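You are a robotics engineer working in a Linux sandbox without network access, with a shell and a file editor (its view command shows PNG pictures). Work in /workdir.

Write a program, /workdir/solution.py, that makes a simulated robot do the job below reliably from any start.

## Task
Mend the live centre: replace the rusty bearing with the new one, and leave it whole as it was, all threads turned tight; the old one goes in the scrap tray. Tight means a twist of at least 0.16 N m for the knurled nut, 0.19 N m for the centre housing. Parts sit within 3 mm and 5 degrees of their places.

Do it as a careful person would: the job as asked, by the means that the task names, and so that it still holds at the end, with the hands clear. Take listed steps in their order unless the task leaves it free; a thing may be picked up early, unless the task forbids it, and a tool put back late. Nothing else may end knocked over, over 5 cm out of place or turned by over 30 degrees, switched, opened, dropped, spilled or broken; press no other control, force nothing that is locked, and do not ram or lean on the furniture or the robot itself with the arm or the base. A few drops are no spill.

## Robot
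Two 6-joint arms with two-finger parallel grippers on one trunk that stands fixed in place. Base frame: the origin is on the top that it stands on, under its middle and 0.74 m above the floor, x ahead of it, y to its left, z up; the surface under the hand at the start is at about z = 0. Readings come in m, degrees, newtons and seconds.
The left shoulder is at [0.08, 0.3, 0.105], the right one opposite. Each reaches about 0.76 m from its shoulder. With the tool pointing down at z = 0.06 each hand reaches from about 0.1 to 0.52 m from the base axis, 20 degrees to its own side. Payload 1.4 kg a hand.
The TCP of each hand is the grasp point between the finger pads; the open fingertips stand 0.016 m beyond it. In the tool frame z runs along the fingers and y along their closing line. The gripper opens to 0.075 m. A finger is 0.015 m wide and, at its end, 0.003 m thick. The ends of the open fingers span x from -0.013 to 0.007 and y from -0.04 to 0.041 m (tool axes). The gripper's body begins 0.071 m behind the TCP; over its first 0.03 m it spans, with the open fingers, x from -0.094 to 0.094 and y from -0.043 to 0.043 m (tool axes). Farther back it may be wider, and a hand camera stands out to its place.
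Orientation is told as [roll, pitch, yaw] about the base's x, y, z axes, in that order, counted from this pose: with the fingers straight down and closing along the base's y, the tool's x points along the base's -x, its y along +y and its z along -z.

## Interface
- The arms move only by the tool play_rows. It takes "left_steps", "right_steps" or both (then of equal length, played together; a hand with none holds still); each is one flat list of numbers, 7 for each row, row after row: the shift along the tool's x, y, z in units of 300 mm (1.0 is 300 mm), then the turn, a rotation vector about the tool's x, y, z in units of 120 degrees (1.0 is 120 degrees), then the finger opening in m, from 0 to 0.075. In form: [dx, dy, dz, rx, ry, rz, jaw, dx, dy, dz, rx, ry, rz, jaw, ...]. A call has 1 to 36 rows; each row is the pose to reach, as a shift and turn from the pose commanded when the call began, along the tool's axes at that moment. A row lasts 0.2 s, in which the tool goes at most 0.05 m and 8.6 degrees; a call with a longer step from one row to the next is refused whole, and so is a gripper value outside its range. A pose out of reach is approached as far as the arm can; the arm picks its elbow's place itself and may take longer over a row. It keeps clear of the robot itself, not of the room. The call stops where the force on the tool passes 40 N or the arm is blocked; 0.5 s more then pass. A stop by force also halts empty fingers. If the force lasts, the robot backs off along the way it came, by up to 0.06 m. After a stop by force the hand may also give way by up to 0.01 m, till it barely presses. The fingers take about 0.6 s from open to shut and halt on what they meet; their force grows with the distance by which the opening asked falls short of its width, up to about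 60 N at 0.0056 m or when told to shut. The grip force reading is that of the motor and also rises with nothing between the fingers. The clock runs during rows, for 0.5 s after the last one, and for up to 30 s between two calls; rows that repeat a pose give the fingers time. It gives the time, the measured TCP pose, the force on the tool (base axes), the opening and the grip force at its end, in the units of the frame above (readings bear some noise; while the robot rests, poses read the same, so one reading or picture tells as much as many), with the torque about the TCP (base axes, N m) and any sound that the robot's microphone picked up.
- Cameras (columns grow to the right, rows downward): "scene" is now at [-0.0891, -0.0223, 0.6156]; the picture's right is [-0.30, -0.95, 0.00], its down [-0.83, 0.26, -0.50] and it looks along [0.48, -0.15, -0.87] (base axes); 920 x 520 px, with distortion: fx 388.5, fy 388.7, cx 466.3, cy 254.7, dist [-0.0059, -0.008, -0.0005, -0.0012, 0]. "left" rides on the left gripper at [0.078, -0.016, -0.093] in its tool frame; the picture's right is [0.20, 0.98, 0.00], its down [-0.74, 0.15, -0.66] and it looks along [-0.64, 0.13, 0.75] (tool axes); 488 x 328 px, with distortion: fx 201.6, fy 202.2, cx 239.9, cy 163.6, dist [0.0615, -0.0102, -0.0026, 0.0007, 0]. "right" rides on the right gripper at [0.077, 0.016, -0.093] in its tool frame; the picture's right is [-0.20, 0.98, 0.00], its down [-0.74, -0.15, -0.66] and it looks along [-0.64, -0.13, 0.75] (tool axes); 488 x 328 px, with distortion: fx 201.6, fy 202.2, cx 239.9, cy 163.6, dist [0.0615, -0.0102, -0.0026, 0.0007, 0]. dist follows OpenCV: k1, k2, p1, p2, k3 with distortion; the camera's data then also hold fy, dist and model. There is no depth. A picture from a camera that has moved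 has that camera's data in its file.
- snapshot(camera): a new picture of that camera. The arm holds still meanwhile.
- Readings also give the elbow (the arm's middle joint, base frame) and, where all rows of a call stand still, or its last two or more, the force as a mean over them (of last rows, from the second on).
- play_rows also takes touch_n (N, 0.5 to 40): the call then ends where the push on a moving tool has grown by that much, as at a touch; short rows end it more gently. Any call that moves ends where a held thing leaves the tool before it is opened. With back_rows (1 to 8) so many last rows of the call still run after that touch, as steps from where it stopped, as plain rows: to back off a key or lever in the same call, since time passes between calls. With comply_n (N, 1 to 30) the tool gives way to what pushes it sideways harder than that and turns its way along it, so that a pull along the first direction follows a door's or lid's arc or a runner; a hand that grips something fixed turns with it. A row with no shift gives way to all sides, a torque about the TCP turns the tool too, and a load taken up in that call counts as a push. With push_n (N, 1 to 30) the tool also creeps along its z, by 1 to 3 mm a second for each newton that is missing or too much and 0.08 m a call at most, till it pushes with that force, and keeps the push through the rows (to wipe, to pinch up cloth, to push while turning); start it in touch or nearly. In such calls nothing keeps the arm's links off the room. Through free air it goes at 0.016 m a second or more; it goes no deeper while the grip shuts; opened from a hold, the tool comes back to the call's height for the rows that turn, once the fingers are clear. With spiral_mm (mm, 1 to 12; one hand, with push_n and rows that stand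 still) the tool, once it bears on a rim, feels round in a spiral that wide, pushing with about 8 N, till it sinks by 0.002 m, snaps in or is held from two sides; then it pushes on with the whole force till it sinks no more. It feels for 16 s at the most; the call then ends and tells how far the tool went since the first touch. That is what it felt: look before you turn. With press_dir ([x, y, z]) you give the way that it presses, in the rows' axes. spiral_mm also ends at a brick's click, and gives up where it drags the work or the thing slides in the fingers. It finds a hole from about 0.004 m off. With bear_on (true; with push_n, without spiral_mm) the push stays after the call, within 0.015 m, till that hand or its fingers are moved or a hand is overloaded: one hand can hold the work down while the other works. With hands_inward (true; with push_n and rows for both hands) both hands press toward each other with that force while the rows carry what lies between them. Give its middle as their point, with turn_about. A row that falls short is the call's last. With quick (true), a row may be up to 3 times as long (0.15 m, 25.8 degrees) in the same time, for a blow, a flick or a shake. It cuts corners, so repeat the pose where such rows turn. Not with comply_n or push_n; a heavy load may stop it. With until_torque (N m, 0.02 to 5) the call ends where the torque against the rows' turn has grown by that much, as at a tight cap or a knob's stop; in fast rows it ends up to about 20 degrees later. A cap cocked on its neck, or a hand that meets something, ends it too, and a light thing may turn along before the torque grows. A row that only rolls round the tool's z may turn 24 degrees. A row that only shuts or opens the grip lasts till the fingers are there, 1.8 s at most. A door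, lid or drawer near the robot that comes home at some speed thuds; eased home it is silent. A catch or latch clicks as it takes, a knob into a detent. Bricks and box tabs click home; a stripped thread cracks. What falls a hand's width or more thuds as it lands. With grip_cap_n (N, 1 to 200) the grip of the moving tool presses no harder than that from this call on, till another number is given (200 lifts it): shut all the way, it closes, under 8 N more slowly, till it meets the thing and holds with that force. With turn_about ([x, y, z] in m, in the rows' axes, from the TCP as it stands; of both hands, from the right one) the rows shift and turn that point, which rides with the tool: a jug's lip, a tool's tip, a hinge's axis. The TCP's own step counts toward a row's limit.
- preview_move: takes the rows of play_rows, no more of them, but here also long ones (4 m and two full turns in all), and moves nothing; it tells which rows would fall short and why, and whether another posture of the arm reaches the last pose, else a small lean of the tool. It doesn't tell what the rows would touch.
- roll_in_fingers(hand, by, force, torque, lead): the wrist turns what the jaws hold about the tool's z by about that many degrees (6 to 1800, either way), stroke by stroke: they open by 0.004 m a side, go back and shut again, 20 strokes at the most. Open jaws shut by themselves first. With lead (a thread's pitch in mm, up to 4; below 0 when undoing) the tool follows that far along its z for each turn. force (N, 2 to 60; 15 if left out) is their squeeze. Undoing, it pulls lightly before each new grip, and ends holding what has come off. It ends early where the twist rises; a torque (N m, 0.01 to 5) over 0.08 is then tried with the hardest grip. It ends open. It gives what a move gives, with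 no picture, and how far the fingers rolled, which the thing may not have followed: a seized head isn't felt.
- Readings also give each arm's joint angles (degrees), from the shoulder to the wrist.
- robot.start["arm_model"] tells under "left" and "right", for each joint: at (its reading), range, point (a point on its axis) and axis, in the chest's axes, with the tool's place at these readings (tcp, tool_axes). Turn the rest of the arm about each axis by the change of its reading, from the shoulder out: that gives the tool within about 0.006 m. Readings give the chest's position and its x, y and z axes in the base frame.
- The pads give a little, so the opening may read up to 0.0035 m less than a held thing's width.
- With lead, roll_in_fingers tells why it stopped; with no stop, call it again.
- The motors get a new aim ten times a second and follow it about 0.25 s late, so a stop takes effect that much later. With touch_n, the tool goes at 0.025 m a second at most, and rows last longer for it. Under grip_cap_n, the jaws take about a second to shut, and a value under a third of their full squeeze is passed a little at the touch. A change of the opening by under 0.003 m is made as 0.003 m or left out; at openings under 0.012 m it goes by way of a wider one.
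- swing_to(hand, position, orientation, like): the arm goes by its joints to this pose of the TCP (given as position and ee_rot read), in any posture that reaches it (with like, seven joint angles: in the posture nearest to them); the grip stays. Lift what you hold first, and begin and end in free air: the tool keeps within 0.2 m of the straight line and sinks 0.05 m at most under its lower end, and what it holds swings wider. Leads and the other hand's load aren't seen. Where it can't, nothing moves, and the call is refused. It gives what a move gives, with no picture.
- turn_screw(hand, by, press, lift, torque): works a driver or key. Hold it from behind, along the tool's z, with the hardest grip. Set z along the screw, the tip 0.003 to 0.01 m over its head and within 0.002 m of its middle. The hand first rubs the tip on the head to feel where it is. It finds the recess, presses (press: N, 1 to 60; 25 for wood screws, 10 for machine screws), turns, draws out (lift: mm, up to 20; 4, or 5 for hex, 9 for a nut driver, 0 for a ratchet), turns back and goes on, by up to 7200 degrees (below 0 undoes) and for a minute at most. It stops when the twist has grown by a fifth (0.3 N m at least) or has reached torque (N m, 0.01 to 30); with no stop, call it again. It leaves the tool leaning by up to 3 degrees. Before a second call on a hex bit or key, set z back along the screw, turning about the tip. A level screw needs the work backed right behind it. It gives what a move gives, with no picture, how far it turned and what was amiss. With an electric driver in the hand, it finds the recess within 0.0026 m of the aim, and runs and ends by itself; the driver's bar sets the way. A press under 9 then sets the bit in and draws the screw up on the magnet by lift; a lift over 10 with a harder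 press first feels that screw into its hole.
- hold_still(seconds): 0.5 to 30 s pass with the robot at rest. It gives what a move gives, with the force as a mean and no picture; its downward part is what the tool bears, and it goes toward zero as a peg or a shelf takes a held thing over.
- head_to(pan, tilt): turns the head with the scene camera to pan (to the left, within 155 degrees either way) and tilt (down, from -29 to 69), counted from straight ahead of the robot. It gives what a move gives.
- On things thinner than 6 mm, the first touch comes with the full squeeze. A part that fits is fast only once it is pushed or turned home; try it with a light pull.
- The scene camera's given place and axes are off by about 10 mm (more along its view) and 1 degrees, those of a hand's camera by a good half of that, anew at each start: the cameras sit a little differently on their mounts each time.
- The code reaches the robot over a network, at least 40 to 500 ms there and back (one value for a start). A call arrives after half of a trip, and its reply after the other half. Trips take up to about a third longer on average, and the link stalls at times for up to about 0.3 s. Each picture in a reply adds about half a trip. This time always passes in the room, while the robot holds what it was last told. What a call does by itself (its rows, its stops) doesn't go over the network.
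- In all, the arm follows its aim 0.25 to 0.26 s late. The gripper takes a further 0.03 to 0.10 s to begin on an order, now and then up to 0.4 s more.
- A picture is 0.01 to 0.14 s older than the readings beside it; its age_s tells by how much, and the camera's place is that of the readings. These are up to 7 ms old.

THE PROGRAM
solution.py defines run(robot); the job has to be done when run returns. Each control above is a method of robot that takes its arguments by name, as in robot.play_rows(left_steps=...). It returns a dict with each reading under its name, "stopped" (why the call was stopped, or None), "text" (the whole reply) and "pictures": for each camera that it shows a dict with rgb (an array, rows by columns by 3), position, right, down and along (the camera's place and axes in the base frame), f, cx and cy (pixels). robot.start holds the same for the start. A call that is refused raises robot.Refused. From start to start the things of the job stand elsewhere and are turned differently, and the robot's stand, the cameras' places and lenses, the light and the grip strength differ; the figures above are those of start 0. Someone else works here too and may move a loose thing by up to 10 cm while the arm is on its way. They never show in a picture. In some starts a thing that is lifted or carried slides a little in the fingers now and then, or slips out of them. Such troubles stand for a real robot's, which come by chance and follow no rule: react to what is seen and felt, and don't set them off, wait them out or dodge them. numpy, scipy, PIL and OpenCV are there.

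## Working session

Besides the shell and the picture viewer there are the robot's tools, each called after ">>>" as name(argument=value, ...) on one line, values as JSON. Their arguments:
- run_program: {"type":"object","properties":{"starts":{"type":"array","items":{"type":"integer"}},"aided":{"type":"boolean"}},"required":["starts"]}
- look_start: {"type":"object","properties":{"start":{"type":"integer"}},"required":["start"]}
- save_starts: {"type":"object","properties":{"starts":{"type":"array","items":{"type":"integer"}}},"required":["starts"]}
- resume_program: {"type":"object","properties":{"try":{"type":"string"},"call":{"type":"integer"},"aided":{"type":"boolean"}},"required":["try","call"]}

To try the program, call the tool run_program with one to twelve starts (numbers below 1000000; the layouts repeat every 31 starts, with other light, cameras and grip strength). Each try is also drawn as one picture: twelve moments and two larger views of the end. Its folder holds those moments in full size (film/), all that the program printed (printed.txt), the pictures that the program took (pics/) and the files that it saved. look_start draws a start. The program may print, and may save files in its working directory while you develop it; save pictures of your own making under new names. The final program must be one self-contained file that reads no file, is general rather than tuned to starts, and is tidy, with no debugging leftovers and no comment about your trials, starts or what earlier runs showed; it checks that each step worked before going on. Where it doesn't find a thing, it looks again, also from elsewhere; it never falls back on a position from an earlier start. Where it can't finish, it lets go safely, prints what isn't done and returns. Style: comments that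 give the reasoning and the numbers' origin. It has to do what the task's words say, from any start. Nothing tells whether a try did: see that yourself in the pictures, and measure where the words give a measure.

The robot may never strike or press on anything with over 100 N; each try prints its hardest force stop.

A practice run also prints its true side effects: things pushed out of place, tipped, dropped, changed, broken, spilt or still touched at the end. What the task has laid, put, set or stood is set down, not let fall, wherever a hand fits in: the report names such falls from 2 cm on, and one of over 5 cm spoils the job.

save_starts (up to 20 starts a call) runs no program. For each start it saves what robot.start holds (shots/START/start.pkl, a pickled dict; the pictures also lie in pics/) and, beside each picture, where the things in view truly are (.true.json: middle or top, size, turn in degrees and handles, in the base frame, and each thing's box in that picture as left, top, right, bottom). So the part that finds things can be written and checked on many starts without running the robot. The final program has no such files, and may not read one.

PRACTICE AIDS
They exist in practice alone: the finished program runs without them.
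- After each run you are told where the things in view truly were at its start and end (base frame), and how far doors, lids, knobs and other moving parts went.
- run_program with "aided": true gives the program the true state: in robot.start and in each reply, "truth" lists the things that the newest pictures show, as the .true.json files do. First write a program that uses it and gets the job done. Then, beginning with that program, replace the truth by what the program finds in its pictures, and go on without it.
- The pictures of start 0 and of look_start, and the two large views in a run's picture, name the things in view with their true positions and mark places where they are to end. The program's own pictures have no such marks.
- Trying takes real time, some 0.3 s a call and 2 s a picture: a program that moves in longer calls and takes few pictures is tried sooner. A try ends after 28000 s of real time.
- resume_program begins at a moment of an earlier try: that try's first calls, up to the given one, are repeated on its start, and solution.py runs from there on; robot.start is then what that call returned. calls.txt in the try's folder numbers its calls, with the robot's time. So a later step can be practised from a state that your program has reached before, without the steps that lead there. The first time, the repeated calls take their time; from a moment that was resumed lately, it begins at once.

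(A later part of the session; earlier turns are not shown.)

```bash
cd /workdir/dev; cat src/a_geometry.py src/b_arm.py
```

```text
"""Mend the live centre: strip it down to the rusty bearing, swap that, and build it up again.

The head camera lays out the table.  One arm does the job, steered by its hand camera: each look
at the fixture corrects the arm's joint offsets, and each loose part is looked at before it is
taken.  Lengths are in m, angles in degrees, unless a comment says otherwise.  A "pose" is
[x, y, z, yaw, tilt] of the TCP; a positive tilt leans the fingers away from the hand camera.
"""
from dataclasses import dataclass

import cv2
import numpy as np
from scipy.spatial.transform import Rotation

UP = np.array([0.0, 0.0, 1.0])
TOOL_DOWN = np.diag([-1.0, 1.0, -1.0])      # the tool's axes where ee_rot reads zero
RANDOM = np.random.default_rng(0)


class Trouble(Exception):
    """A step did not work out."""


# ---------------------------------------------------------------- geometry

def sind(a):
    return np.sin(np.radians(a))


def cosd(a):
    return np.cos(np.radians(a))


def atand(y, x):
    return np.degrees(np.arctan2(y, x))


def wrap(a):
    return (a + 180) % 360 - 180


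def norm(v):
    return np.linalg.norm(v, axis=-1)


def stack(*columns):
    return np.stack(np.broadcast_arrays(*columns), -1).astype(float)


def lattice(*axes):
    """All combinations of the given values, one to a row."""
    return stack(*np.meshgrid(*axes, indexing="ij")).reshape(-1, len(axes))


def about(axis, angle):
    """Rotation matrices about x (0), y (1) or z (2)."""
    i, j = (axis + 1) % 3, (axis + 2) % 3
    R = np.zeros(np.shape(angle) + (3, 3))
    R[..., axis, axis] = 1
    R[..., i, i] = R[..., j, j] = cosd(angle)
    R[..., j, i] = sind(angle)
    R[..., i, j] = -sind(angle)
    return R


def frame(p, R=np.eye(3)):
    M = np.zeros(np.broadcast_shapes(np.shape(p)[:-1], R.shape[:-2]) + (4, 4))
    M[..., :3, :3], M[..., :3, 3], M[..., 3, 3] = R, p, 1
    return M


def inverse(M):
    return np.linalg.inv(M)


def apply(M, points):
    return points @ np.swapaxes(M[..., :3, :3], -1, -2) + M[..., None, :3, 3]


def nudge(x):
    """The frame of a shift and a rotation vector (radians)."""
    return frame(x[..., :3], Rotation.from_rotvec(x[..., 3:]).as_matrix())


def nudge_of(M):
    return np.concatenate([M[..., :3, 3], Rotation.from_matrix(M[..., :3, :3]).as_rotvec()], -1)


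def tool_frame(pose):
    return frame(pose[..., :3], about(2, pose[..., 3]) @ about(1, -pose[..., 4]) @ TOOL_DOWN)


def pose_of(M):
    return np.r_[M[:3, 3], atand(-M[0, 1], M[1, 1]), atand(-M[2, 0], -M[2, 2])]


def moved(pose, by=(0, 0, 0), yaw=0):
    return pose + np.r_[by, yaw, 0]


class Chain:
    """Closed-form kinematics of one arm, from robot.start["arm_model"].

    Joints 2 to 4 bend in the upright plane that joint 1 turns; 5 and 6 cross in the wrist.
    The left arm's angles are mirrored so that one set of formulas serves both.
    """
    REAL = [0, 1, 3, 4, 5, 6]               # the third of the seven readings is no joint
    MIDDLE = np.array([0, 0, 0, 0, 90, 0])

    def __init__(self, model, chest):
        points = np.array(model["point"])[self.REAL] + chest
        axes = np.array(model["axis"])[self.REAL]
        self.sign = np.where([1, 0, 0, 0, 1, 1], axes[0, 2], 1)
        self.limits = np.sort(self.mirror(np.array(model["range"])[self.REAL].T), 0)
        wrist = points[5] + axes[5] * ((points[4] - points[5]) @ axes[5])
        self.base = np.r_[points[0, :2], points[1, 2]]
        self.out = norm(points[1] - self.base)
        self.links = norm(np.diff([*points[1:4], wrist], axis=0))
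        at = self.mirror(np.array(model["at"])[self.REAL])
        forearm = points[3] - points[2]
        self.crook = at[1] + at[2] - atand(norm(forearm[:2]), forearm[2])
        self.hand = np.array(model["tool_axes"]) @ (np.array(model["tcp"]) + chest - wrist)

    def mirror(self, q):
        return (q - self.MIDDLE) * self.sign + self.MIDDLE

    def skeleton(self, q):
        """Shoulder, elbow, end of the forearm and wrist."""
        lean = np.cumsum(q[..., 1:4], -1) - [0, self.crook, 0]
        sums = np.triu(np.ones((4, 4)))[1:] * self.links[:, None]
        r = self.out + sind(lean) @ sums
        return self.base + stack(r * cosd(q[..., :1]), r * sind(q[..., :1]), cosd(lean) @ sums)

    def forward(self, q):
        R = (about(2, q[..., 0]) @ about(1, q[..., 1:4].sum(-1) - 180) @ about(0, 90 - q[..., 4])
             @ about(2, -q[..., 5]) @ TOOL_DOWN)
        return frame(self.skeleton(q)[..., 3, :] + R @ self.hand, R)

    def joints(self, M):
        """The elbow-up angles for these tool frames; a stretched arm where they are too far."""
        upper, fore, last = self.links
        wrist = M[..., :3, 3] - M[..., :3, :3] @ self.hand - self.base
        turn = atand(wrist[..., 1], wrist[..., 0])
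        R = about(2, -turn) @ M[..., :3, :3] @ TOOL_DOWN
        lean = 180 + atand(R[..., 0, 2], R[..., 2, 2])
        r = norm(wrist[..., :2]) - self.out - last * sind(lean)
        z = wrist[..., 2] - last * cosd(lean)
        bend = np.degrees(np.arccos(np.clip((r * r + z * z - upper ** 2 - fore ** 2) / (2 * upper * fore), -1, 1)))
        shoulder = atand(r, z) - atand(fore * sind(bend), upper + fore * cosd(bend))
        return stack(turn, shoulder, bend + self.crook, lean - shoulder - bend - self.crook,
                     90 + np.degrees(np.arcsin(R[..., 1, 2])), -atand(R[..., 1, 0], R[..., 1, 1]))
from a_geometry import *


# ---------------------------------------------------------------- one arm

class Arm:
    """Moves one arm along poses, making up for its soft joints.

    The tool truly is where it would be with `error` added to the model: six joint offsets, a shift
    of the base and two tilts of it.  Each look at the fixture improves that estimate, as in a
    Kalman filter with the mean `steady` and the covariance `doubt`.
    """
    # A joint gives way by its torque over STIFFNESS (N m / rad), and friction leaves it short of
    # its aim by SHORTFALL (going up, going down).  Both are ratios of aims to readings.
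    STIFFNESS = np.array([80, 80, 80, 10, 10, 10.0])
    SHORTFALL = np.array([[0.55, 1.1, 0.9, 1.25, 1.0, 1.05], [-0.55, -1.3, -1.0, -1.15, -1.0, -1.05]])
    PLAY = np.array([0.27, 0.07, 0.03, 0.13, 0.15, 0.15])   # a link trails its motor so far, by the hand camera
    # The usual error and its spread: "2 to 6 degrees" in all, most of it in the light wrist.
    USUAL = np.array([0, 0.4, 0.4, 0, -0.6, 0, 0, 0, 0, -0.2, -0.8])
    SPREAD = np.array([0.6, 0.7, 0.7, 2.6, 1.4, 3.2, 0.03, 0.03, 0.03, 0.35, 0.35])
    DRIFT = np.array([0.15, 0.2, 0.2, 0.35, 0.3, 0.5, 0.0003, 0.0003, 0.0003, 0.02, 0.02])    # from look to look
    SHY = np.array([[1.0], [-1.0]])         # an aim right at a joint's end counts as out of reach

    def __init__(self, robot, side):
        self.robot, self.side = robot, side
        self.chain = Chain(robot.start["arm_model"][side], np.array(robot.start["chest position"]))
        self.base = self.chain.base[:2]
        self.error, self.steady, self.doubt, self.calibrated = self.USUAL, self.USUAL, np.diag(self.SPREAD ** 2), False
        self.trust_middle()
        self.shortfall = self.SHORTFALL.copy()
        self.berth, self.barred = 0.0, []   # more room to its own body, and the poses that taught it
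        self.whim = 0.0                     # the yaw it prefers, counted from its own line
        self.load = 0.0                     # weight in the fingers, N
        self.held = self.grasp = None       # the part in the fingers, and its frame in the tool's
        self.taken = self.pinch = None      # that frame as it was taken; the opening when it was last seen
        self.at_shaft = False               # what it holds is round the shaft or right over it
        self.camera = self.told_camera = None   # the camera's frame in the tool's: true, and as told
        self.table = None                   # the table's colour in that camera
        self.aim, self.adrift = None, True  # the commanded joint angles; whether they are only a guess
        self.read(robot.start)
        self.jaw = min(self.opening, 0.075)

    def read(self, reply):
        def reading(name):
            return np.array(reply[f"{self.side}_{name}"], float)
        R = Rotation.from_euler("xyz", reading("ee_rot"), degrees=True).as_matrix() @ TOOL_DOWN
        # The angles and the pose are rounded separately, so their mean is finer than either.
        self.take_in((self.chain.mirror(reading("joint angles")[Chain.REAL]) + self.chain.joints(frame(reading("position"), R))) / 2)
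        self.opening, self.stopped = float(reading("opening")), reply.get("stopped") or ""

    def take_in(self, motors):
        self.q = motors if self.aim is None else motors - self.PLAY * np.tanh((self.aim - motors) / 0.4)

    def footing(self, error):
        foot = frame(np.r_[self.base, 0])
        return foot @ frame(error[..., 6:9], about(0, error[..., 9]) @ about(1, error[..., 10])) @ inverse(foot)

    def placed(self, readings, error):
        """The tool's true frames at these readings."""
        return self.footing(error) @ self.chain.forward(readings + error[..., :6])

    def trust_middle(self):
        """In the middle of its reach the hand is only "some millimetres" off, so the errors cancel there."""
        middle = np.r_[self.base + [0.34, 0], 0.12, 0, 0]
        steps = np.r_[np.zeros((1, 11)), np.diag(0.01 * self.SPREAD)]
        off = self.placed(self.chain.joints(tool_frame(middle)), self.steady + steps)[:, :3, 3] - middle[:3]
        slopes = (off[1:] - off[0]).T / (0.01 * self.SPREAD)
        gain = self.doubt @ slopes.T @ np.linalg.inv(slopes @ self.doubt @ slopes.T + 0.003 ** 2 * np.eye(3))
        self.error = self.steady = self.steady + gain @ ([-0.001, 0, 0.002] - off[0])
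        self.doubt = self.doubt - gain @ slopes @ self.doubt

    def learn(self, error, before, after):
        """Takes in the error that a look gave, with its covariances before and after the look."""
        gain = self.doubt @ np.linalg.inv(before)
        self.steady, self.doubt = self.steady + gain @ (error - self.steady), self.doubt - gain @ (before - after) @ gain.T
        self.error, self.calibrated = error, True

    @property
    def tool(self):
        return self.placed(self.q, self.error)

    @property
    def pose(self):
        return pose_of(self.tool)

    def bearing_to(self, point):
        return atand(point[..., 1] - self.base[1], point[..., 0] - self.base[0])

    def joints(self, poses):
        """The readings at these poses.  Up high joint 4 runs out, and the tool leans outward as it must."""
        M = inverse(self.footing(self.error)) @ tool_frame(poses)
        for _ in range(6):
            q = self.chain.joints(M) - self.error[:6]
            excess = np.clip(q[..., 3] - self.chain.limits[1, 3] + 2.5, 0, 25)
            if excess.max() < 0.3:
                break
            M[..., :3, :3] = about(2, q[..., 0]) @ about(1, -excess) @ about(2, -q[..., 0]) @ M[..., :3, :3]
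        return q

    def sag(self, q, load):
        z = self.chain.forward(q + np.r_[np.zeros((1, 6)), 0.01 * np.eye(6)])[:, 2, 3]
        return np.degrees(load * (z[1:] - z[0]) / np.radians(0.01) / self.STIFFNESS)

    def play(self, aims, jaws, **options):
        """Sends joint aims as rows; tells whether they ran to their end."""
        M = self.chain.forward(np.r_[[self.aim], aims])
        steps = nudge_of(inverse(M[:-1]) @ M[1:])
        # Quick rows may be 0.15 m and 25.8 degrees long; a row that is split comes out a little longer.
        sizes = np.maximum(norm(steps[:, :3]) / 0.12, norm(steps[:, 3:]) / np.radians(25))
        parts = np.where(sizes < 1, 1, 1.3 * sizes + 1).astype(int)
        aims = np.vstack([np.linspace(a, b, n + 1)[1:] for a, b, n in zip([self.aim, *aims], aims, parts)])
        jaws = np.repeat(np.broadcast_to(jaws, len(parts)), parts)
        for first in range(0, len(aims), 36):
            some = slice(first, first + 36)
            rows = nudge_of(inverse(self.chain.forward(self.aim)) @ self.chain.forward(aims[some]))
            rows = np.c_[rows[:, :3] / 0.3, rows[:, 3:] / np.radians(120), jaws[some]]
            reply = self.robot.play_rows(**{self.side + "_steps": rows.ravel().tolist()}, quick=True, **options)
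            done = not (reply["stopped"] or "as far as the arm can" in reply["text"])
            self.aim, self.jaw = aims[some][-1] if done else None, jaws[some][-1]
            self.read(reply)
            if not done:
                self.load *= "left the tool" not in self.stopped
                if "would meet" in reply["text"]:
                    self.balk(aims[-1])
                return False
        return True

    def balk(self, aim):
        """The robot keeps wider of its own body than was reckoned; such a pose is avoided from now on."""
        self.berth = min(self.berth + 0.003, 0.009)
        self.barred.append(pose_of(self.placed(aim, self.error)))
        if norm(self.pose[:3] - self.barred[-1][:3]) > 0.02:     # an aim leads the hand by up to 1 cm
            raise Trouble("the arm would meet the robot's own body")

    def anchor(self):
        """Rows count from the commanded pose; this makes it known by commanding the present one."""
        self.aim = np.clip(self.q + self.sag(self.q, self.load), *self.chain.limits + self.SHY)
        M, like = self.chain.forward(self.aim), np.zeros(7)
        like[Chain.REAL] = self.chain.mirror(self.aim)
        angles = Rotation.from_matrix(M[:3, :3] @ TOOL_DOWN).as_euler("xyz", degrees=True)
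        try:
            self.read(self.robot.swing_to(hand=self.side, position=M[:3, 3].tolist(),
                                          orientation=angles.tolist(), like=like.tolist()))
            self.adrift = False
        except self.robot.Refused:          # too near its own body: right to a degree until the next move
            self.adrift = True

    def follow(self, poses, **options):
        return self.steer(self.joints(np.array(poses)), **options)

    def steer(self, goals, jaw=None, rest=0, load=None, learn=0.0, **options):
        """One row to a set of angles, and `rest` more at the last; each joint is led by its shortfall."""
        def band(q, weight):                # friction grows with the load on shoulder and elbow
            return self.shortfall + np.outer([0.4, -0.4], np.abs(self.sag(q, weight)) * [0, 1, 1, 0, 0, 0])
        if self.aim is None or self.adrift:
            self.anchor()
        load = self.load if load is None else load
        lead = np.clip(self.aim - self.q - self.sag(self.q, self.load), *band(self.q, self.load)[::-1])
        last, way, aims = self.q.copy(), np.zeros(6), []
        for q in goals:
            going = np.abs(q - last) > 0.06
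            way[going], last[going] = np.sign(q - last)[going], q[going]
            up, down = band(q, load)
            aims.append(q + np.select([way > 0, way < 0], [up, down], lead) + self.sag(q, load))
        self.load = load
        aims = np.clip(aims, *self.chain.limits + self.SHY)
        # The fingers move in rows of their own, which last until they are there.
        rows = [(self.aim, self.jaw)]
        for aim, opening in zip(aims, np.broadcast_to(self.jaw if jaw is None else jaw, len(aims))):
            rows += [(rows[-1][0], opening)] * int(abs(opening - rows[-1][1]) > 1e-4) + [(aim, opening)]
        done = self.play(*map(np.array, zip(*rows[1:], *rows[-1:] * rest)), **options)
        if done and learn:
            for j in np.flatnonzero(way):
                self.shortfall[int(way[j] < 0), j] += learn * np.clip(goals[-1, j] - self.q[j], -0.8, 0.8)
            self.shortfall = np.clip(self.shortfall, self.SHORTFALL - 1.2, self.SHORTFALL + 1.2)
        return done

    def line(self, pose, step=0.02, **options):
        here = self.pose
        change = pose - here
        change[3] = wrap(change[3])
        n = int(max(norm(change[:3]) / step, norm(change[3:]) / 12)) + 1
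        shares = np.r_[np.arange(1, n), [n - 0.25] * (n > 1), n] / n    # a short last row ends gently
        return self.follow(here + shares[:, None] * change, **options)

    def settle(self, pose, within=0.002):
        """Goes to a pose in free air; the joints stick and slip, so it may take a few goes."""
        for _ in range(3):
            if norm(self.pose[:3] - pose[:3]) > within:
                self.line(pose, rest=2, learn=0.3)

    def plumb(self, point, target, beyond):
        """Lowers a point of the tool through a target just below it, to within about 0.6 mm.

        Only the light wrist joints aim, always arriving from the same side.  Then only the shoulder
        moves, which near its own height goes straight down, while friction holds all the others.
        """
        wrist, shoulder, usual = np.array([0, 0, 0, 1, 1, 0]), np.array([0, 1, 0, 0, 0, 0]), self.shortfall.copy()
        for tries_left in range(5, -1, -1):
            at = apply(self.placed(self.q + np.r_[np.zeros((1, 6)), 0.01 * np.eye(6)], self.error), point[None])[:, 0]
            slopes = (at[1:] - at[0]).T / 0.01
            turn = np.linalg.pinv(slopes * (wrist + shoulder)) @ (target - at[0])
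            say("  plumb miss", (slopes @ (turn * wrist) * 1000)[:2], "over", round((at[0, 2] - target[2]) * 1000, 1))  #DEV
            if norm(slopes @ (turn * wrist)) < 0.0006 or not tries_left:
                break
            self.steer(self.q + wrist * (turn.clip(-2.5, 2.5) - [[1.5], [1.5], [0.4], [0]]), rest=1, learn=0.7)
        check_held(self)  #DEV
        self.steer(self.q + shoulder * (turn - beyond / slopes[2, 1]) * np.linspace(0, 1, 5)[1:, None], rest=1)
        self.shortfall = usual

    def touch_down(self, pose, beyond=0.014):
        """Lowers to a pose and on until something bears the hand; gives the height over the pose."""
        for depth in np.arange(0.005, beyond, 0.004):
            self.line(moved(pose, -depth * UP), step=0.008, rest=1)
            over = self.pose[2] - pose[2]
            if over + depth > 0.003:        # in free air the hand ends within 2 mm of its aim
                break
        say(f"  touch: over {over*1000:.1f} depth {depth*1000:.0f} side {(self.pose-pose)[:2]*1000}")  #DEV
        return over

    def grip(self, jaw, **options):
        """Stops pushing, then moves the fingers."""
        self.follow([self.pose] * 2, jaw=[self.jaw, jaw], **options)

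    def has(self, part, slid=False):
        """The pads give by about 1 mm; a tapered part gets narrower as it slides out."""
        return self.jaw == 0 and -0.002 - slid * part.taper < self.opening + 0.001 - part.width < 0.002

    @property
    def held_at(self):
        return (self.tool @ self.grasp)[:3, 3]
```

```bash
cd /workdir/dev; cat src/c_space.py src/e_things.py
```

```text
from b_arm import *


# ---------------------------------------------------------------- keeping clear

# Balls [x, y, z, radius] in the tool frame that cover the half-open fingers with their long heels,
# the gripper's body, the camera on its rod and the wrist (from the cameras' pictures of the hand).
# This is the right hand; the left one is its mirror image.
HAND = np.array([[x, side * y, z, r] for side in (-1, 1) for x, y, z, r in [
    (-0.002, 0.026, 0.010, 0.006), (-0.010, 0.026, -0.010, 0.015), (-0.036, 0.032, -0.038, 0.020),
    (-0.008, 0.038, -0.052, 0.020), (-0.072, 0.035, -0.056, 0.021), (-0.068, 0.016, -0.088, 0.027),
    (-0.016, 0.018, -0.080, 0.026)]]
    + [[-0.044, 0, -0.125, 0.032], [-0.044, 0, -0.170, 0.036], [0.086, 0.016, -0.103, 0.018], [0.04, 0.008, -0.112, 0.012]])
BULKY = np.flatnonzero(HAND[:, 2] < -0.05)  # the balls that must also stay off the table
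ALONG_LINKS = np.maximum(0, 1 - np.abs(np.arange(0.5, 2.1, 0.25)[:, None] - np.arange(4)))
AMPLE = 0.03                                # more room than this is not sought


def block(at, half=(0, 0), radius=0.0, top=0.0, yaw=0.0, lean=0.0, bottom=-1.0):
    """An obstacle: an upright box with rounded sides, whose front (-y) may lean back."""
    return np.array([at[0], at[1], yaw, *half, radius, bottom, top, lean])


# The robot's fixed parts, as far as preview_move keeps off them.  A foot blocks up to its pedestal's top.
MAST = [block((0, 0), radius=0.052, top=0.05), block((0, 0), radius=0.036, top=0.8)]
FOOT, FOOT_TOP = (0.035, 0.100), 0.058


def distances(points, blocks):
    """From each point (last axis but one) to each block (last axis)."""
    x, y, yaw, half_x, half_y, radius, bottom, top, lean = np.array(blocks, np.float32).T
    points = points.astype(np.float32)
    dx, dy, z = points[..., :1] - x, points[..., 1:2] - y, points[..., 2:]
    u, v = np.abs(dx * cosd(yaw) + dy * sind(yaw)) - half_x, dy * cosd(yaw) - dx * sind(yaw)
    v = np.maximum(v - half_y, z * sind(lean) - (v + half_y) * cosd(lean))
    beside = np.hypot(np.maximum(u, 0), np.maximum(v, 0)) - radius
    return np.hypot(np.maximum(beside, 0), np.maximum(np.maximum(z - top, bottom - z), 0))


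def hand_balls(arm):
    return HAND * [1, -np.sign(arm.base[1]), 1, 1]


def self_clearance(arm, q):
    """The hand's room to the robot's feet and mast, and to its own pedestal, shoulder and upper arm."""
    chain, balls = arm.chain, hand_balls(arm)[:-1]      # the camera's thin rod does not count
    hand, bones = apply(chain.forward(q), balls[:, :3]), chain.skeleton(q)
    hand_off, upper = hand - bones[..., :1, :], bones[..., 1:2, :] - bones[..., :1, :]
    along = np.clip((hand_off * upper).sum(-1, keepdims=True) / chain.links[0] ** 2, 0, 1)
    fixed = [block(arm.base * [1, side], FOOT, 0, FOOT_TOP) for side in (-1, 1)] + [block(arm.base, radius=0.066, top=0.07), *MAST]
    nearest = np.minimum.reduce([distances(hand, fixed).min(-1), norm(hand_off) - 0.051, norm(hand_off - along * upper) - 0.032])
    return (nearest - balls[:, 3]).min(-1) - arm.berth


def body(arm, q):
    """The centres and radii of the balls that cover the arm and what it holds."""
    balls = hand_balls(arm)
    if arm.held:
        balls = np.vstack([balls, np.c_[apply(arm.grasp, arm.held.balls[:, :3]), arm.held.balls[:, 3]]])
    bones = arm.chain.skeleton(q)
    # The motor of joint 5 stands out from the wrist, square to the last link.
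    motor = bones[..., 3, :] + 0.85 * np.cross(bones[..., 3, :] - bones[..., 2, :], about(2, q[..., 0])[..., 1])
    centres = np.concatenate([apply(arm.chain.forward(q), balls[:, :3]), ALONG_LINKS @ bones, motor[..., None, :]], -2)
    return centres, np.r_[balls[:, 3], [0.04] * (len(ALONG_LINKS) + 1)]


def clearance(arm, poses, blocks, give=90):
    """The least room round the arm at each pose; -1 if out of reach or leaning by `give` to reach."""
    readings = arm.joints(poses)
    tool = arm.placed(readings, arm.error)
    q = arm.chain.joints(tool)
    centres, radii = body(arm, q)
    room = (distances(centres, blocks).min(-1) - radii).min(-1)
    over_table = (centres[..., 2] - radii)[..., BULKY].min(-1)
    able = ((readings > arm.chain.limits[0] + 1.8) & (readings < arm.chain.limits[1] - 1.8)).all(-1)
    able &= readings[..., 2] > arm.chain.crook + 15     # a straight elbow cannot place the hand
    able &= (tool * tool_frame(poses))[..., :3, 2].sum(-1) > cosd(give)
    # The robot refuses by its readings, but bumps where it truly is.
    return np.where(able, np.minimum.reduce([room, over_table, self_clearance(arm, readings), self_clearance(arm, q)]), -1)


def placing(point, in_tool, yaw, tilt):
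    """The poses that put a point of the tool frame at a point of the world."""
    R = tool_frame(stack(0, 0, 0, yaw, tilt))[..., :3, :3]
    return stack(*np.moveaxis(point - R @ in_tool, -1, 0), yaw, tilt)


def stances(arm, points, in_tool, blocks, tilts=(0,), yaws=np.arange(-110, 111, 5), give=3, tilted=0):
    """For each set of points (last axes: n by 3), the best [yaw, tilt] to visit them, and its room.

    At each point the hand may be `tilted` by so much more.
    """
    yaw, tilt = lattice(yaws, tilts).T
    absolute = arm.bearing_to(points[..., :1, :]) + yaw
    poses = placing(points[..., None, :, :], in_tool, absolute[..., None], tilt[:, None] + tilted)
    room = clearance(arm, poses, blocks, give).min(-1)
    # With room enough, an upright hand in line with the arm is the most exact.
    score = np.minimum(room, AMPLE) - 4e-5 * np.abs(yaw - arm.whim) - 4e-4 * np.abs(tilt - tilts[0])
    for bad in arm.barred:
        score -= 0.008 * ((norm(poses[..., :3] - bad[:3]) < 0.04) & (norm(wrap(poses[..., 3:] - bad[3:]) * [1, 2.5]) < 22)).any(-1)
    best = np.argmax(score, -1)[..., None]
    return stack(*(np.take_along_axis(np.broadcast_to(v, room.shape), best, -1)[..., 0] for v in (absolute, tilt, room)))


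def route(arm, goal, blocks, pace=1.0, keep_tilt=False):
    """Rows of poses from here to the goal by way of two corners, found by random search."""
    ahead = arm.chain.limits[:, 0].mean()

    def polar(pose):
        bearing = wrap(arm.bearing_to(pose) - ahead) + ahead
        return np.array([bearing, norm(pose[:2] - arm.base), pose[2], wrap(pose[3] - bearing), pose[4]])

    def paths(corners, n):
        knots = np.concatenate([np.broadcast_to(ends[:1], (len(corners), 1, 5)), corners,
                                np.broadcast_to(ends[1:], (len(corners), 1, 5))], 1)
        weights = np.maximum(0, 1 - np.abs(np.linspace(0, 3, 3 * n + 1)[:, None] - np.arange(4)))
        bearing, r, z, yaw, tilt = np.moveaxis(weights @ knots, -1, 0)
        poses = stack(arm.base[0] + r * cosd(bearing), arm.base[1] + r * sind(bearing), z, yaw + bearing, tilt)
        room = clearance(arm, poses, blocks, 4 if keep_tilt else 90)
        steps = np.diff(poses, axis=1)
        # A row goes 0.055 m or 16 degrees in the open, less where it is tight.
        slow = np.clip(AMPLE / np.maximum(room[:, 1:], 1e-4), 1, 2.5)
        return poses, room, np.maximum(norm(steps[..., :3]) / 0.055, norm(steps[..., 3:]) / 16) * slow

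    ends = np.array([polar(arm.pose), polar(goal)])
    best = np.linspace(*ends, 4)[1:3]
    spread = np.array([12, 0.05, 0.04, 30, 0 if keep_tilt else 8])
    tries = np.array([best] + [np.c_[ends[:, :2], np.maximum(ends[:, 2], z), ends[:, 3:]] for z in np.arange(0.06, 0.36, 0.03)])
    for scale in (1, 1.5, 0.6, 0.3, 2, 1, 0.5, 0.25):
        poses, room, rows = paths(tries, 10)
        floor = np.minimum(poses[:, 0, 2], poses[:, -1, 2])[:, None].clip(max=0.05)
        lack = np.maximum(1 - room / AMPLE, 0).clip(max=3) + 50 * np.maximum(floor - poses[..., 2], 0)
        k = np.argmin(rows.sum(1) + (3 * lack[:, 1:] ** 2 * (rows + 0.1)).sum(1))
        best, least = tries[k], min(room[k, 0], room[k, -1], AMPLE)
        if room[k].min() > least - 0.002 and (k == 0 or scale < 1) or room[k].min() > least / 2 and scale < 0.5:
            break
        tries = best + RANDOM.normal(size=(120, 2, 5)) * spread * scale
        tries[0] = best
    poses, room, rows = (v[0] for v in paths(best[None], 30))
    if room.min() < min(room[0], room[-1], 0.002) - 0.002 or room[-1] < -0.5:
        raise Trouble("there is no clear way for the arm")
    clock = np.r_[0, np.cumsum(rows + 1e-6)] / pace
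    n = int(clock[-1]) + 2
    speed = np.minimum(np.minimum(np.arange(n) + 1, n - np.arange(n) - 0.3), 2)     # eased at both ends
    return stack(*(np.interp(np.cumsum(speed) / speed.sum() * clock[-1], clock, column) for column in poses.T))
from d_vision import *


# ---------------------------------------------------------------- the things, as measured in pictures

PITCH = 0.0015                              # of both threads
SHOULDER, SHAFT_TOP = 0.114, 0.126          # between these heights the shaft is the nut's thinner thread
TIP = 0.016                                 # the fingertips stand this far beyond the TCP
PLATE, PLATE_TOP = (0.045, 0.062), 0.010
CLAMP, CLAMP_TOP = (0.026, 0.032), 0.034
TRAY, TRAY_TOP, TRAY_FLOOR = (0.065, 0.050), 0.025, 0.004
LEAFLET, LEAFLET_TOP, LEAFLET_LEAN = (0.210, 0.0755), 0.265, 29.5     # a sheet that leans back over its foot
LEAFLET_HEEL = 0.042                        # the foot goes this much farther back
BORE = 0.008
BEVEL = 0.00015                             # a ring's rounded edges show so far inside its corners


@dataclass(eq=False)
class Part:
    """A ring of the stack.  Its frame is in the middle of its underside."""
    name: str
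    radius: float
    height: float
    seat: float                             # the height of its underside when it is in place
    tint: tuple                             # of the band halfway across its top
    band: tuple = None                      # a polished ring mirrors the table but for this band of its top
    drop: float = 0                         # the band's colour goes so far down the sides
    turns: float = 0                        # of its thread
    turned: float = 0                       # how many of them are undone
    mounted: bool = True                    # on the shaft
    spot: np.ndarray = None                 # where it was last seen on the table
    shift: np.ndarray = None                # how far off the axis it seemed to be when it was on it
    sure: bool = True                       # false after a fall, until the fingers have had it again
    weight, taper = 0.0, 0.0

    @property
    def balls(self):
        return np.c_[circle(self.radius - 0.006, self.height / 2, 4), [0.007] * 4]

    @property
    def width(self):
        return 2 * self.radius

    def blocks(self, at):
        return [block(at, radius=self.radius, top=at[2] + self.height)]

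    def shape(self, ground=TABLE, on_shaft=False):
        r, h = self.radius, self.height
        inner, outer = self.band or (BORE, r)
        far = 115 if on_shaft else 172      # the shaft hides the far side
        if self.band:
            edges = [arc(outer, h - self.drop, -75, 75, 12, HUE), arc(outer, h, 95, far, 6, HUE), arc(outer, h, -far, -95, 6, HUE)]
            if inner > BORE + 0.001 or not on_shaft:
                edges.append(arc(inner, h, -75, 75, 7, HUE, (-1, 0)))
            if not on_shaft:
                edges.append(arc(inner, h - self.drop, 110, 250, 6, HUE, (-1, 0)))
        else:
            edges = [arc(r - BEVEL, BEVEL, -80, 80, 14, ground), arc(r - BEVEL, h - BEVEL, -70, 70, 5, ANY),
                     arc(r - BEVEL, h - BEVEL, 95, far, 7, ground), arc(r - BEVEL, h - BEVEL, -far, -95, 7, ground)]
        # A flat top may mirror the dark hand or a lamp, so its lightness says little.
        return Shape(lambda eye: np.vstack(edges), circle((inner + outer) / 2, h, 12, -far, far), self.tint, (0.95, 0.3, 0.15), round=True)


class Housing(Part):
    weight, taper, width = 7.5, 0.008, 0.0237      # the width is the shank's, where it is held
    SHANK, BAND, BODY = 0.011, (0.051, 0.079), 0.093

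    @property
    def balls(self):
        return np.array([[0, 0, z, self.radius + 0.003] for z in (0.02, 0.05, 0.08)])

    def blocks(self, at):
        return [block(at, radius=self.radius, top=at[2] + self.BODY), block(at, radius=self.SHANK, top=at[2] + self.height)]

    def shape(self, ground=TABLE, on_shaft=False):
        r, (low, high) = self.radius, self.BAND

        def outline(eye):
            return np.vstack([flanks(eye, r, low, high, 8, DARK), arc(r, low, -70, 70, 14, DARK, (0, -1)),
                              arc(r, high, -70, 70, 14, DARK, (0, 1)), arc(self.SHANK, self.height, 0, 330, 12, ANY),
                              flanks(eye, self.SHANK, self.BODY + 0.01, self.height, 8, ANY)])
        spots = np.vstack([circle(r, z, 5, -60, 60) for z in (low + 0.007, high - 0.007)])
        return Shape(outline, spots, self.tint, round=True)


def parts():
    """The housing, the rings from the top down as the leaflet shows them, and the new bearing."""
    return [Housing("centre housing", 0.0235, 0.156, 0.046, (-1.0, -0.1, -0.03), turns=3.3),
            Part("knurled nut", 0.0147, 0.012, 0.115, (-0.8, -0.36, -0.09), turns=6.1),
            Part("green seal", 0.014, 0.008, 0.106, (-0.3, -0.47, 0.45)),
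            Part("red bearing", 0.016, 0.009, 0.097, (-0.25, 0.38, -0.35), band=(0.0105, 0.0133)),
            Part("distance ring", 0.012, 0.008, 0.089, (-0.9, -0.3, -0.08)),
            Part("thrust race", 0.016, 0.012, 0.077, (-0.1, -0.3, -0.07), band=(0.0082, 0.0158), drop=0.0027),
            Part("brass spacer", 0.013, 0.014, 0.063, (-0.2, 0.8, 0.22)),
            Part("rusty bearing", 0.0175, 0.011, 0.052, (-0.8, 0.25, -0.1)),
            Part("new bearing", 0.0175, 0.011, 0.052, (-0.2, -0.82, -0.11), band=(0.0106, 0.0148), mounted=False)]


def fixture_outline(eye):
    """The dark plate and the bright top of the clamp, where the live centre does not hide them."""
    column = [block((0, 0), radius=0.026, top=0.14), block((0, 0), radius=0.013, top=0.2)]
    clamp = block((0, 0), CLAMP, 0.002, CLAMP_TOP + 0.001)
    return np.vstack([unhidden(box_outline(eye, PLATE, PLATE_TOP, 0, 16, TABLE), eye, column + [clamp]),
                      unhidden(box_outline(eye, CLAMP, CLAMP_TOP, CLAMP_TOP, 10, LIGHT), eye, column)])


def on_leaflet(across, up):
    """A point of the leaflet's front, whose frame has its y pointing away from the reader."""
    return stack(across * LEAFLET[0], (2 * up - 1) * LEAFLET[1], up * LEAFLET_TOP)


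def leaflet_outline(eye):
    edges = [straight(on_leaflet(-1, 0), on_leaflet(1, 0), (0, -1, 0), 24, TABLE, 0.02)]
    for side in (-1, 1):                    # seen from beyond its end, a side stands before the foot
        kind = LIGHT if side * eye[0] > LEAFLET[0] else TABLE
        edges.append(straight(on_leaflet(side, 0), on_leaflet(side, 0.55), (side, 0, 0), 12, kind))
    return np.vstack(edges)


def feet_outline(eye):
    """The robot's two foot plates, without the stretches that the arms hide."""
    edges = box_outline(eye, FOOT, 0.002, 0.002, 20, TABLE)
    edges = edges[(edges[:, 1] > 0.05) | (edges[:, 0] < -0.03) & (edges[:, 1] < -0.04)]
    edges[:, :2] += (0.06, -0.3)
    return np.vstack([edges, edges * [1, -1, 1, 1, -1, 1, 1, -1, 1, 1]])


def finger_points(opening, side, points):
    """Points of a finger, given in mm with y counted from its pad."""
    return (np.array(points) / 1000 + [0, opening / 2, 0]) * [1, side, 1]


def fingers_outline(opening):
    edges = []
    for side in (-1, 1):
        tip, pad, heel, back, knee, root = finger_points(opening, side, [
            (5.1, 2.8, 16), (5.1, 0, 16), (-7.7, 0, 16), (-42.8, 1.5, -25), (5.1, 7.6, -10.9), (5.1, 21.9, -45)])
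        out = np.array([0, side, 0])
        edges += [straight(tip, knee, out, 10, DARK), straight(knee, root, out, 14, DARK), straight(tip, pad, UP, 3, DARK, 0.35),
                  straight(pad, heel, -out, 4, DARK, 0.25), straight(heel, back, -out, 14, DARK)]
    return np.vstack(edges)


FINGER_HULLS = ([(5, 3, 16), (5, 0, 16), (-8, 0, 16), (5, 7.6, -11), (-43, 1.5, -25), (5, 0, -25)],
                [(5, 7.6, -11), (5, 0, -11), (-43, 1.5, -25), (6, 30, -60), (6, 0, -60), (-60, 3, -60)],
                [(-70, -40, -60), (-70, 20, -60), (10, 20, -60), (10, -40, -60), (20, 20, -100), (20, -40, -100)])
FIXTURE = Shape(fixture_outline, lattice([-0.03, 0, 0.03], [-0.052, 0.052], [PLATE_TOP]) * [0.8, 0.9, 1], (-0.7, -0.37, -0.08))
SCRAP_TRAY = Shape(lambda eye: box_outline(eye, np.subtract(TRAY, 0.0015), TRAY_TOP, 0.002, 10, TABLE),
                   lattice([-0.048, 0, 0.048], [-0.034, 0, 0.034], [0.015]), (-0.3, 0.85, -0.15), (0.5, 0.35, 0.15))
LEAFLET_FRONT = Shape(leaflet_outline, on_leaflet(*lattice(np.linspace(-0.93, 0.93, 8), [0.03, 0.3, 0.65]).T), (0.35, -0.2, -0.05), (0.35, 0.13, 0.08))
```

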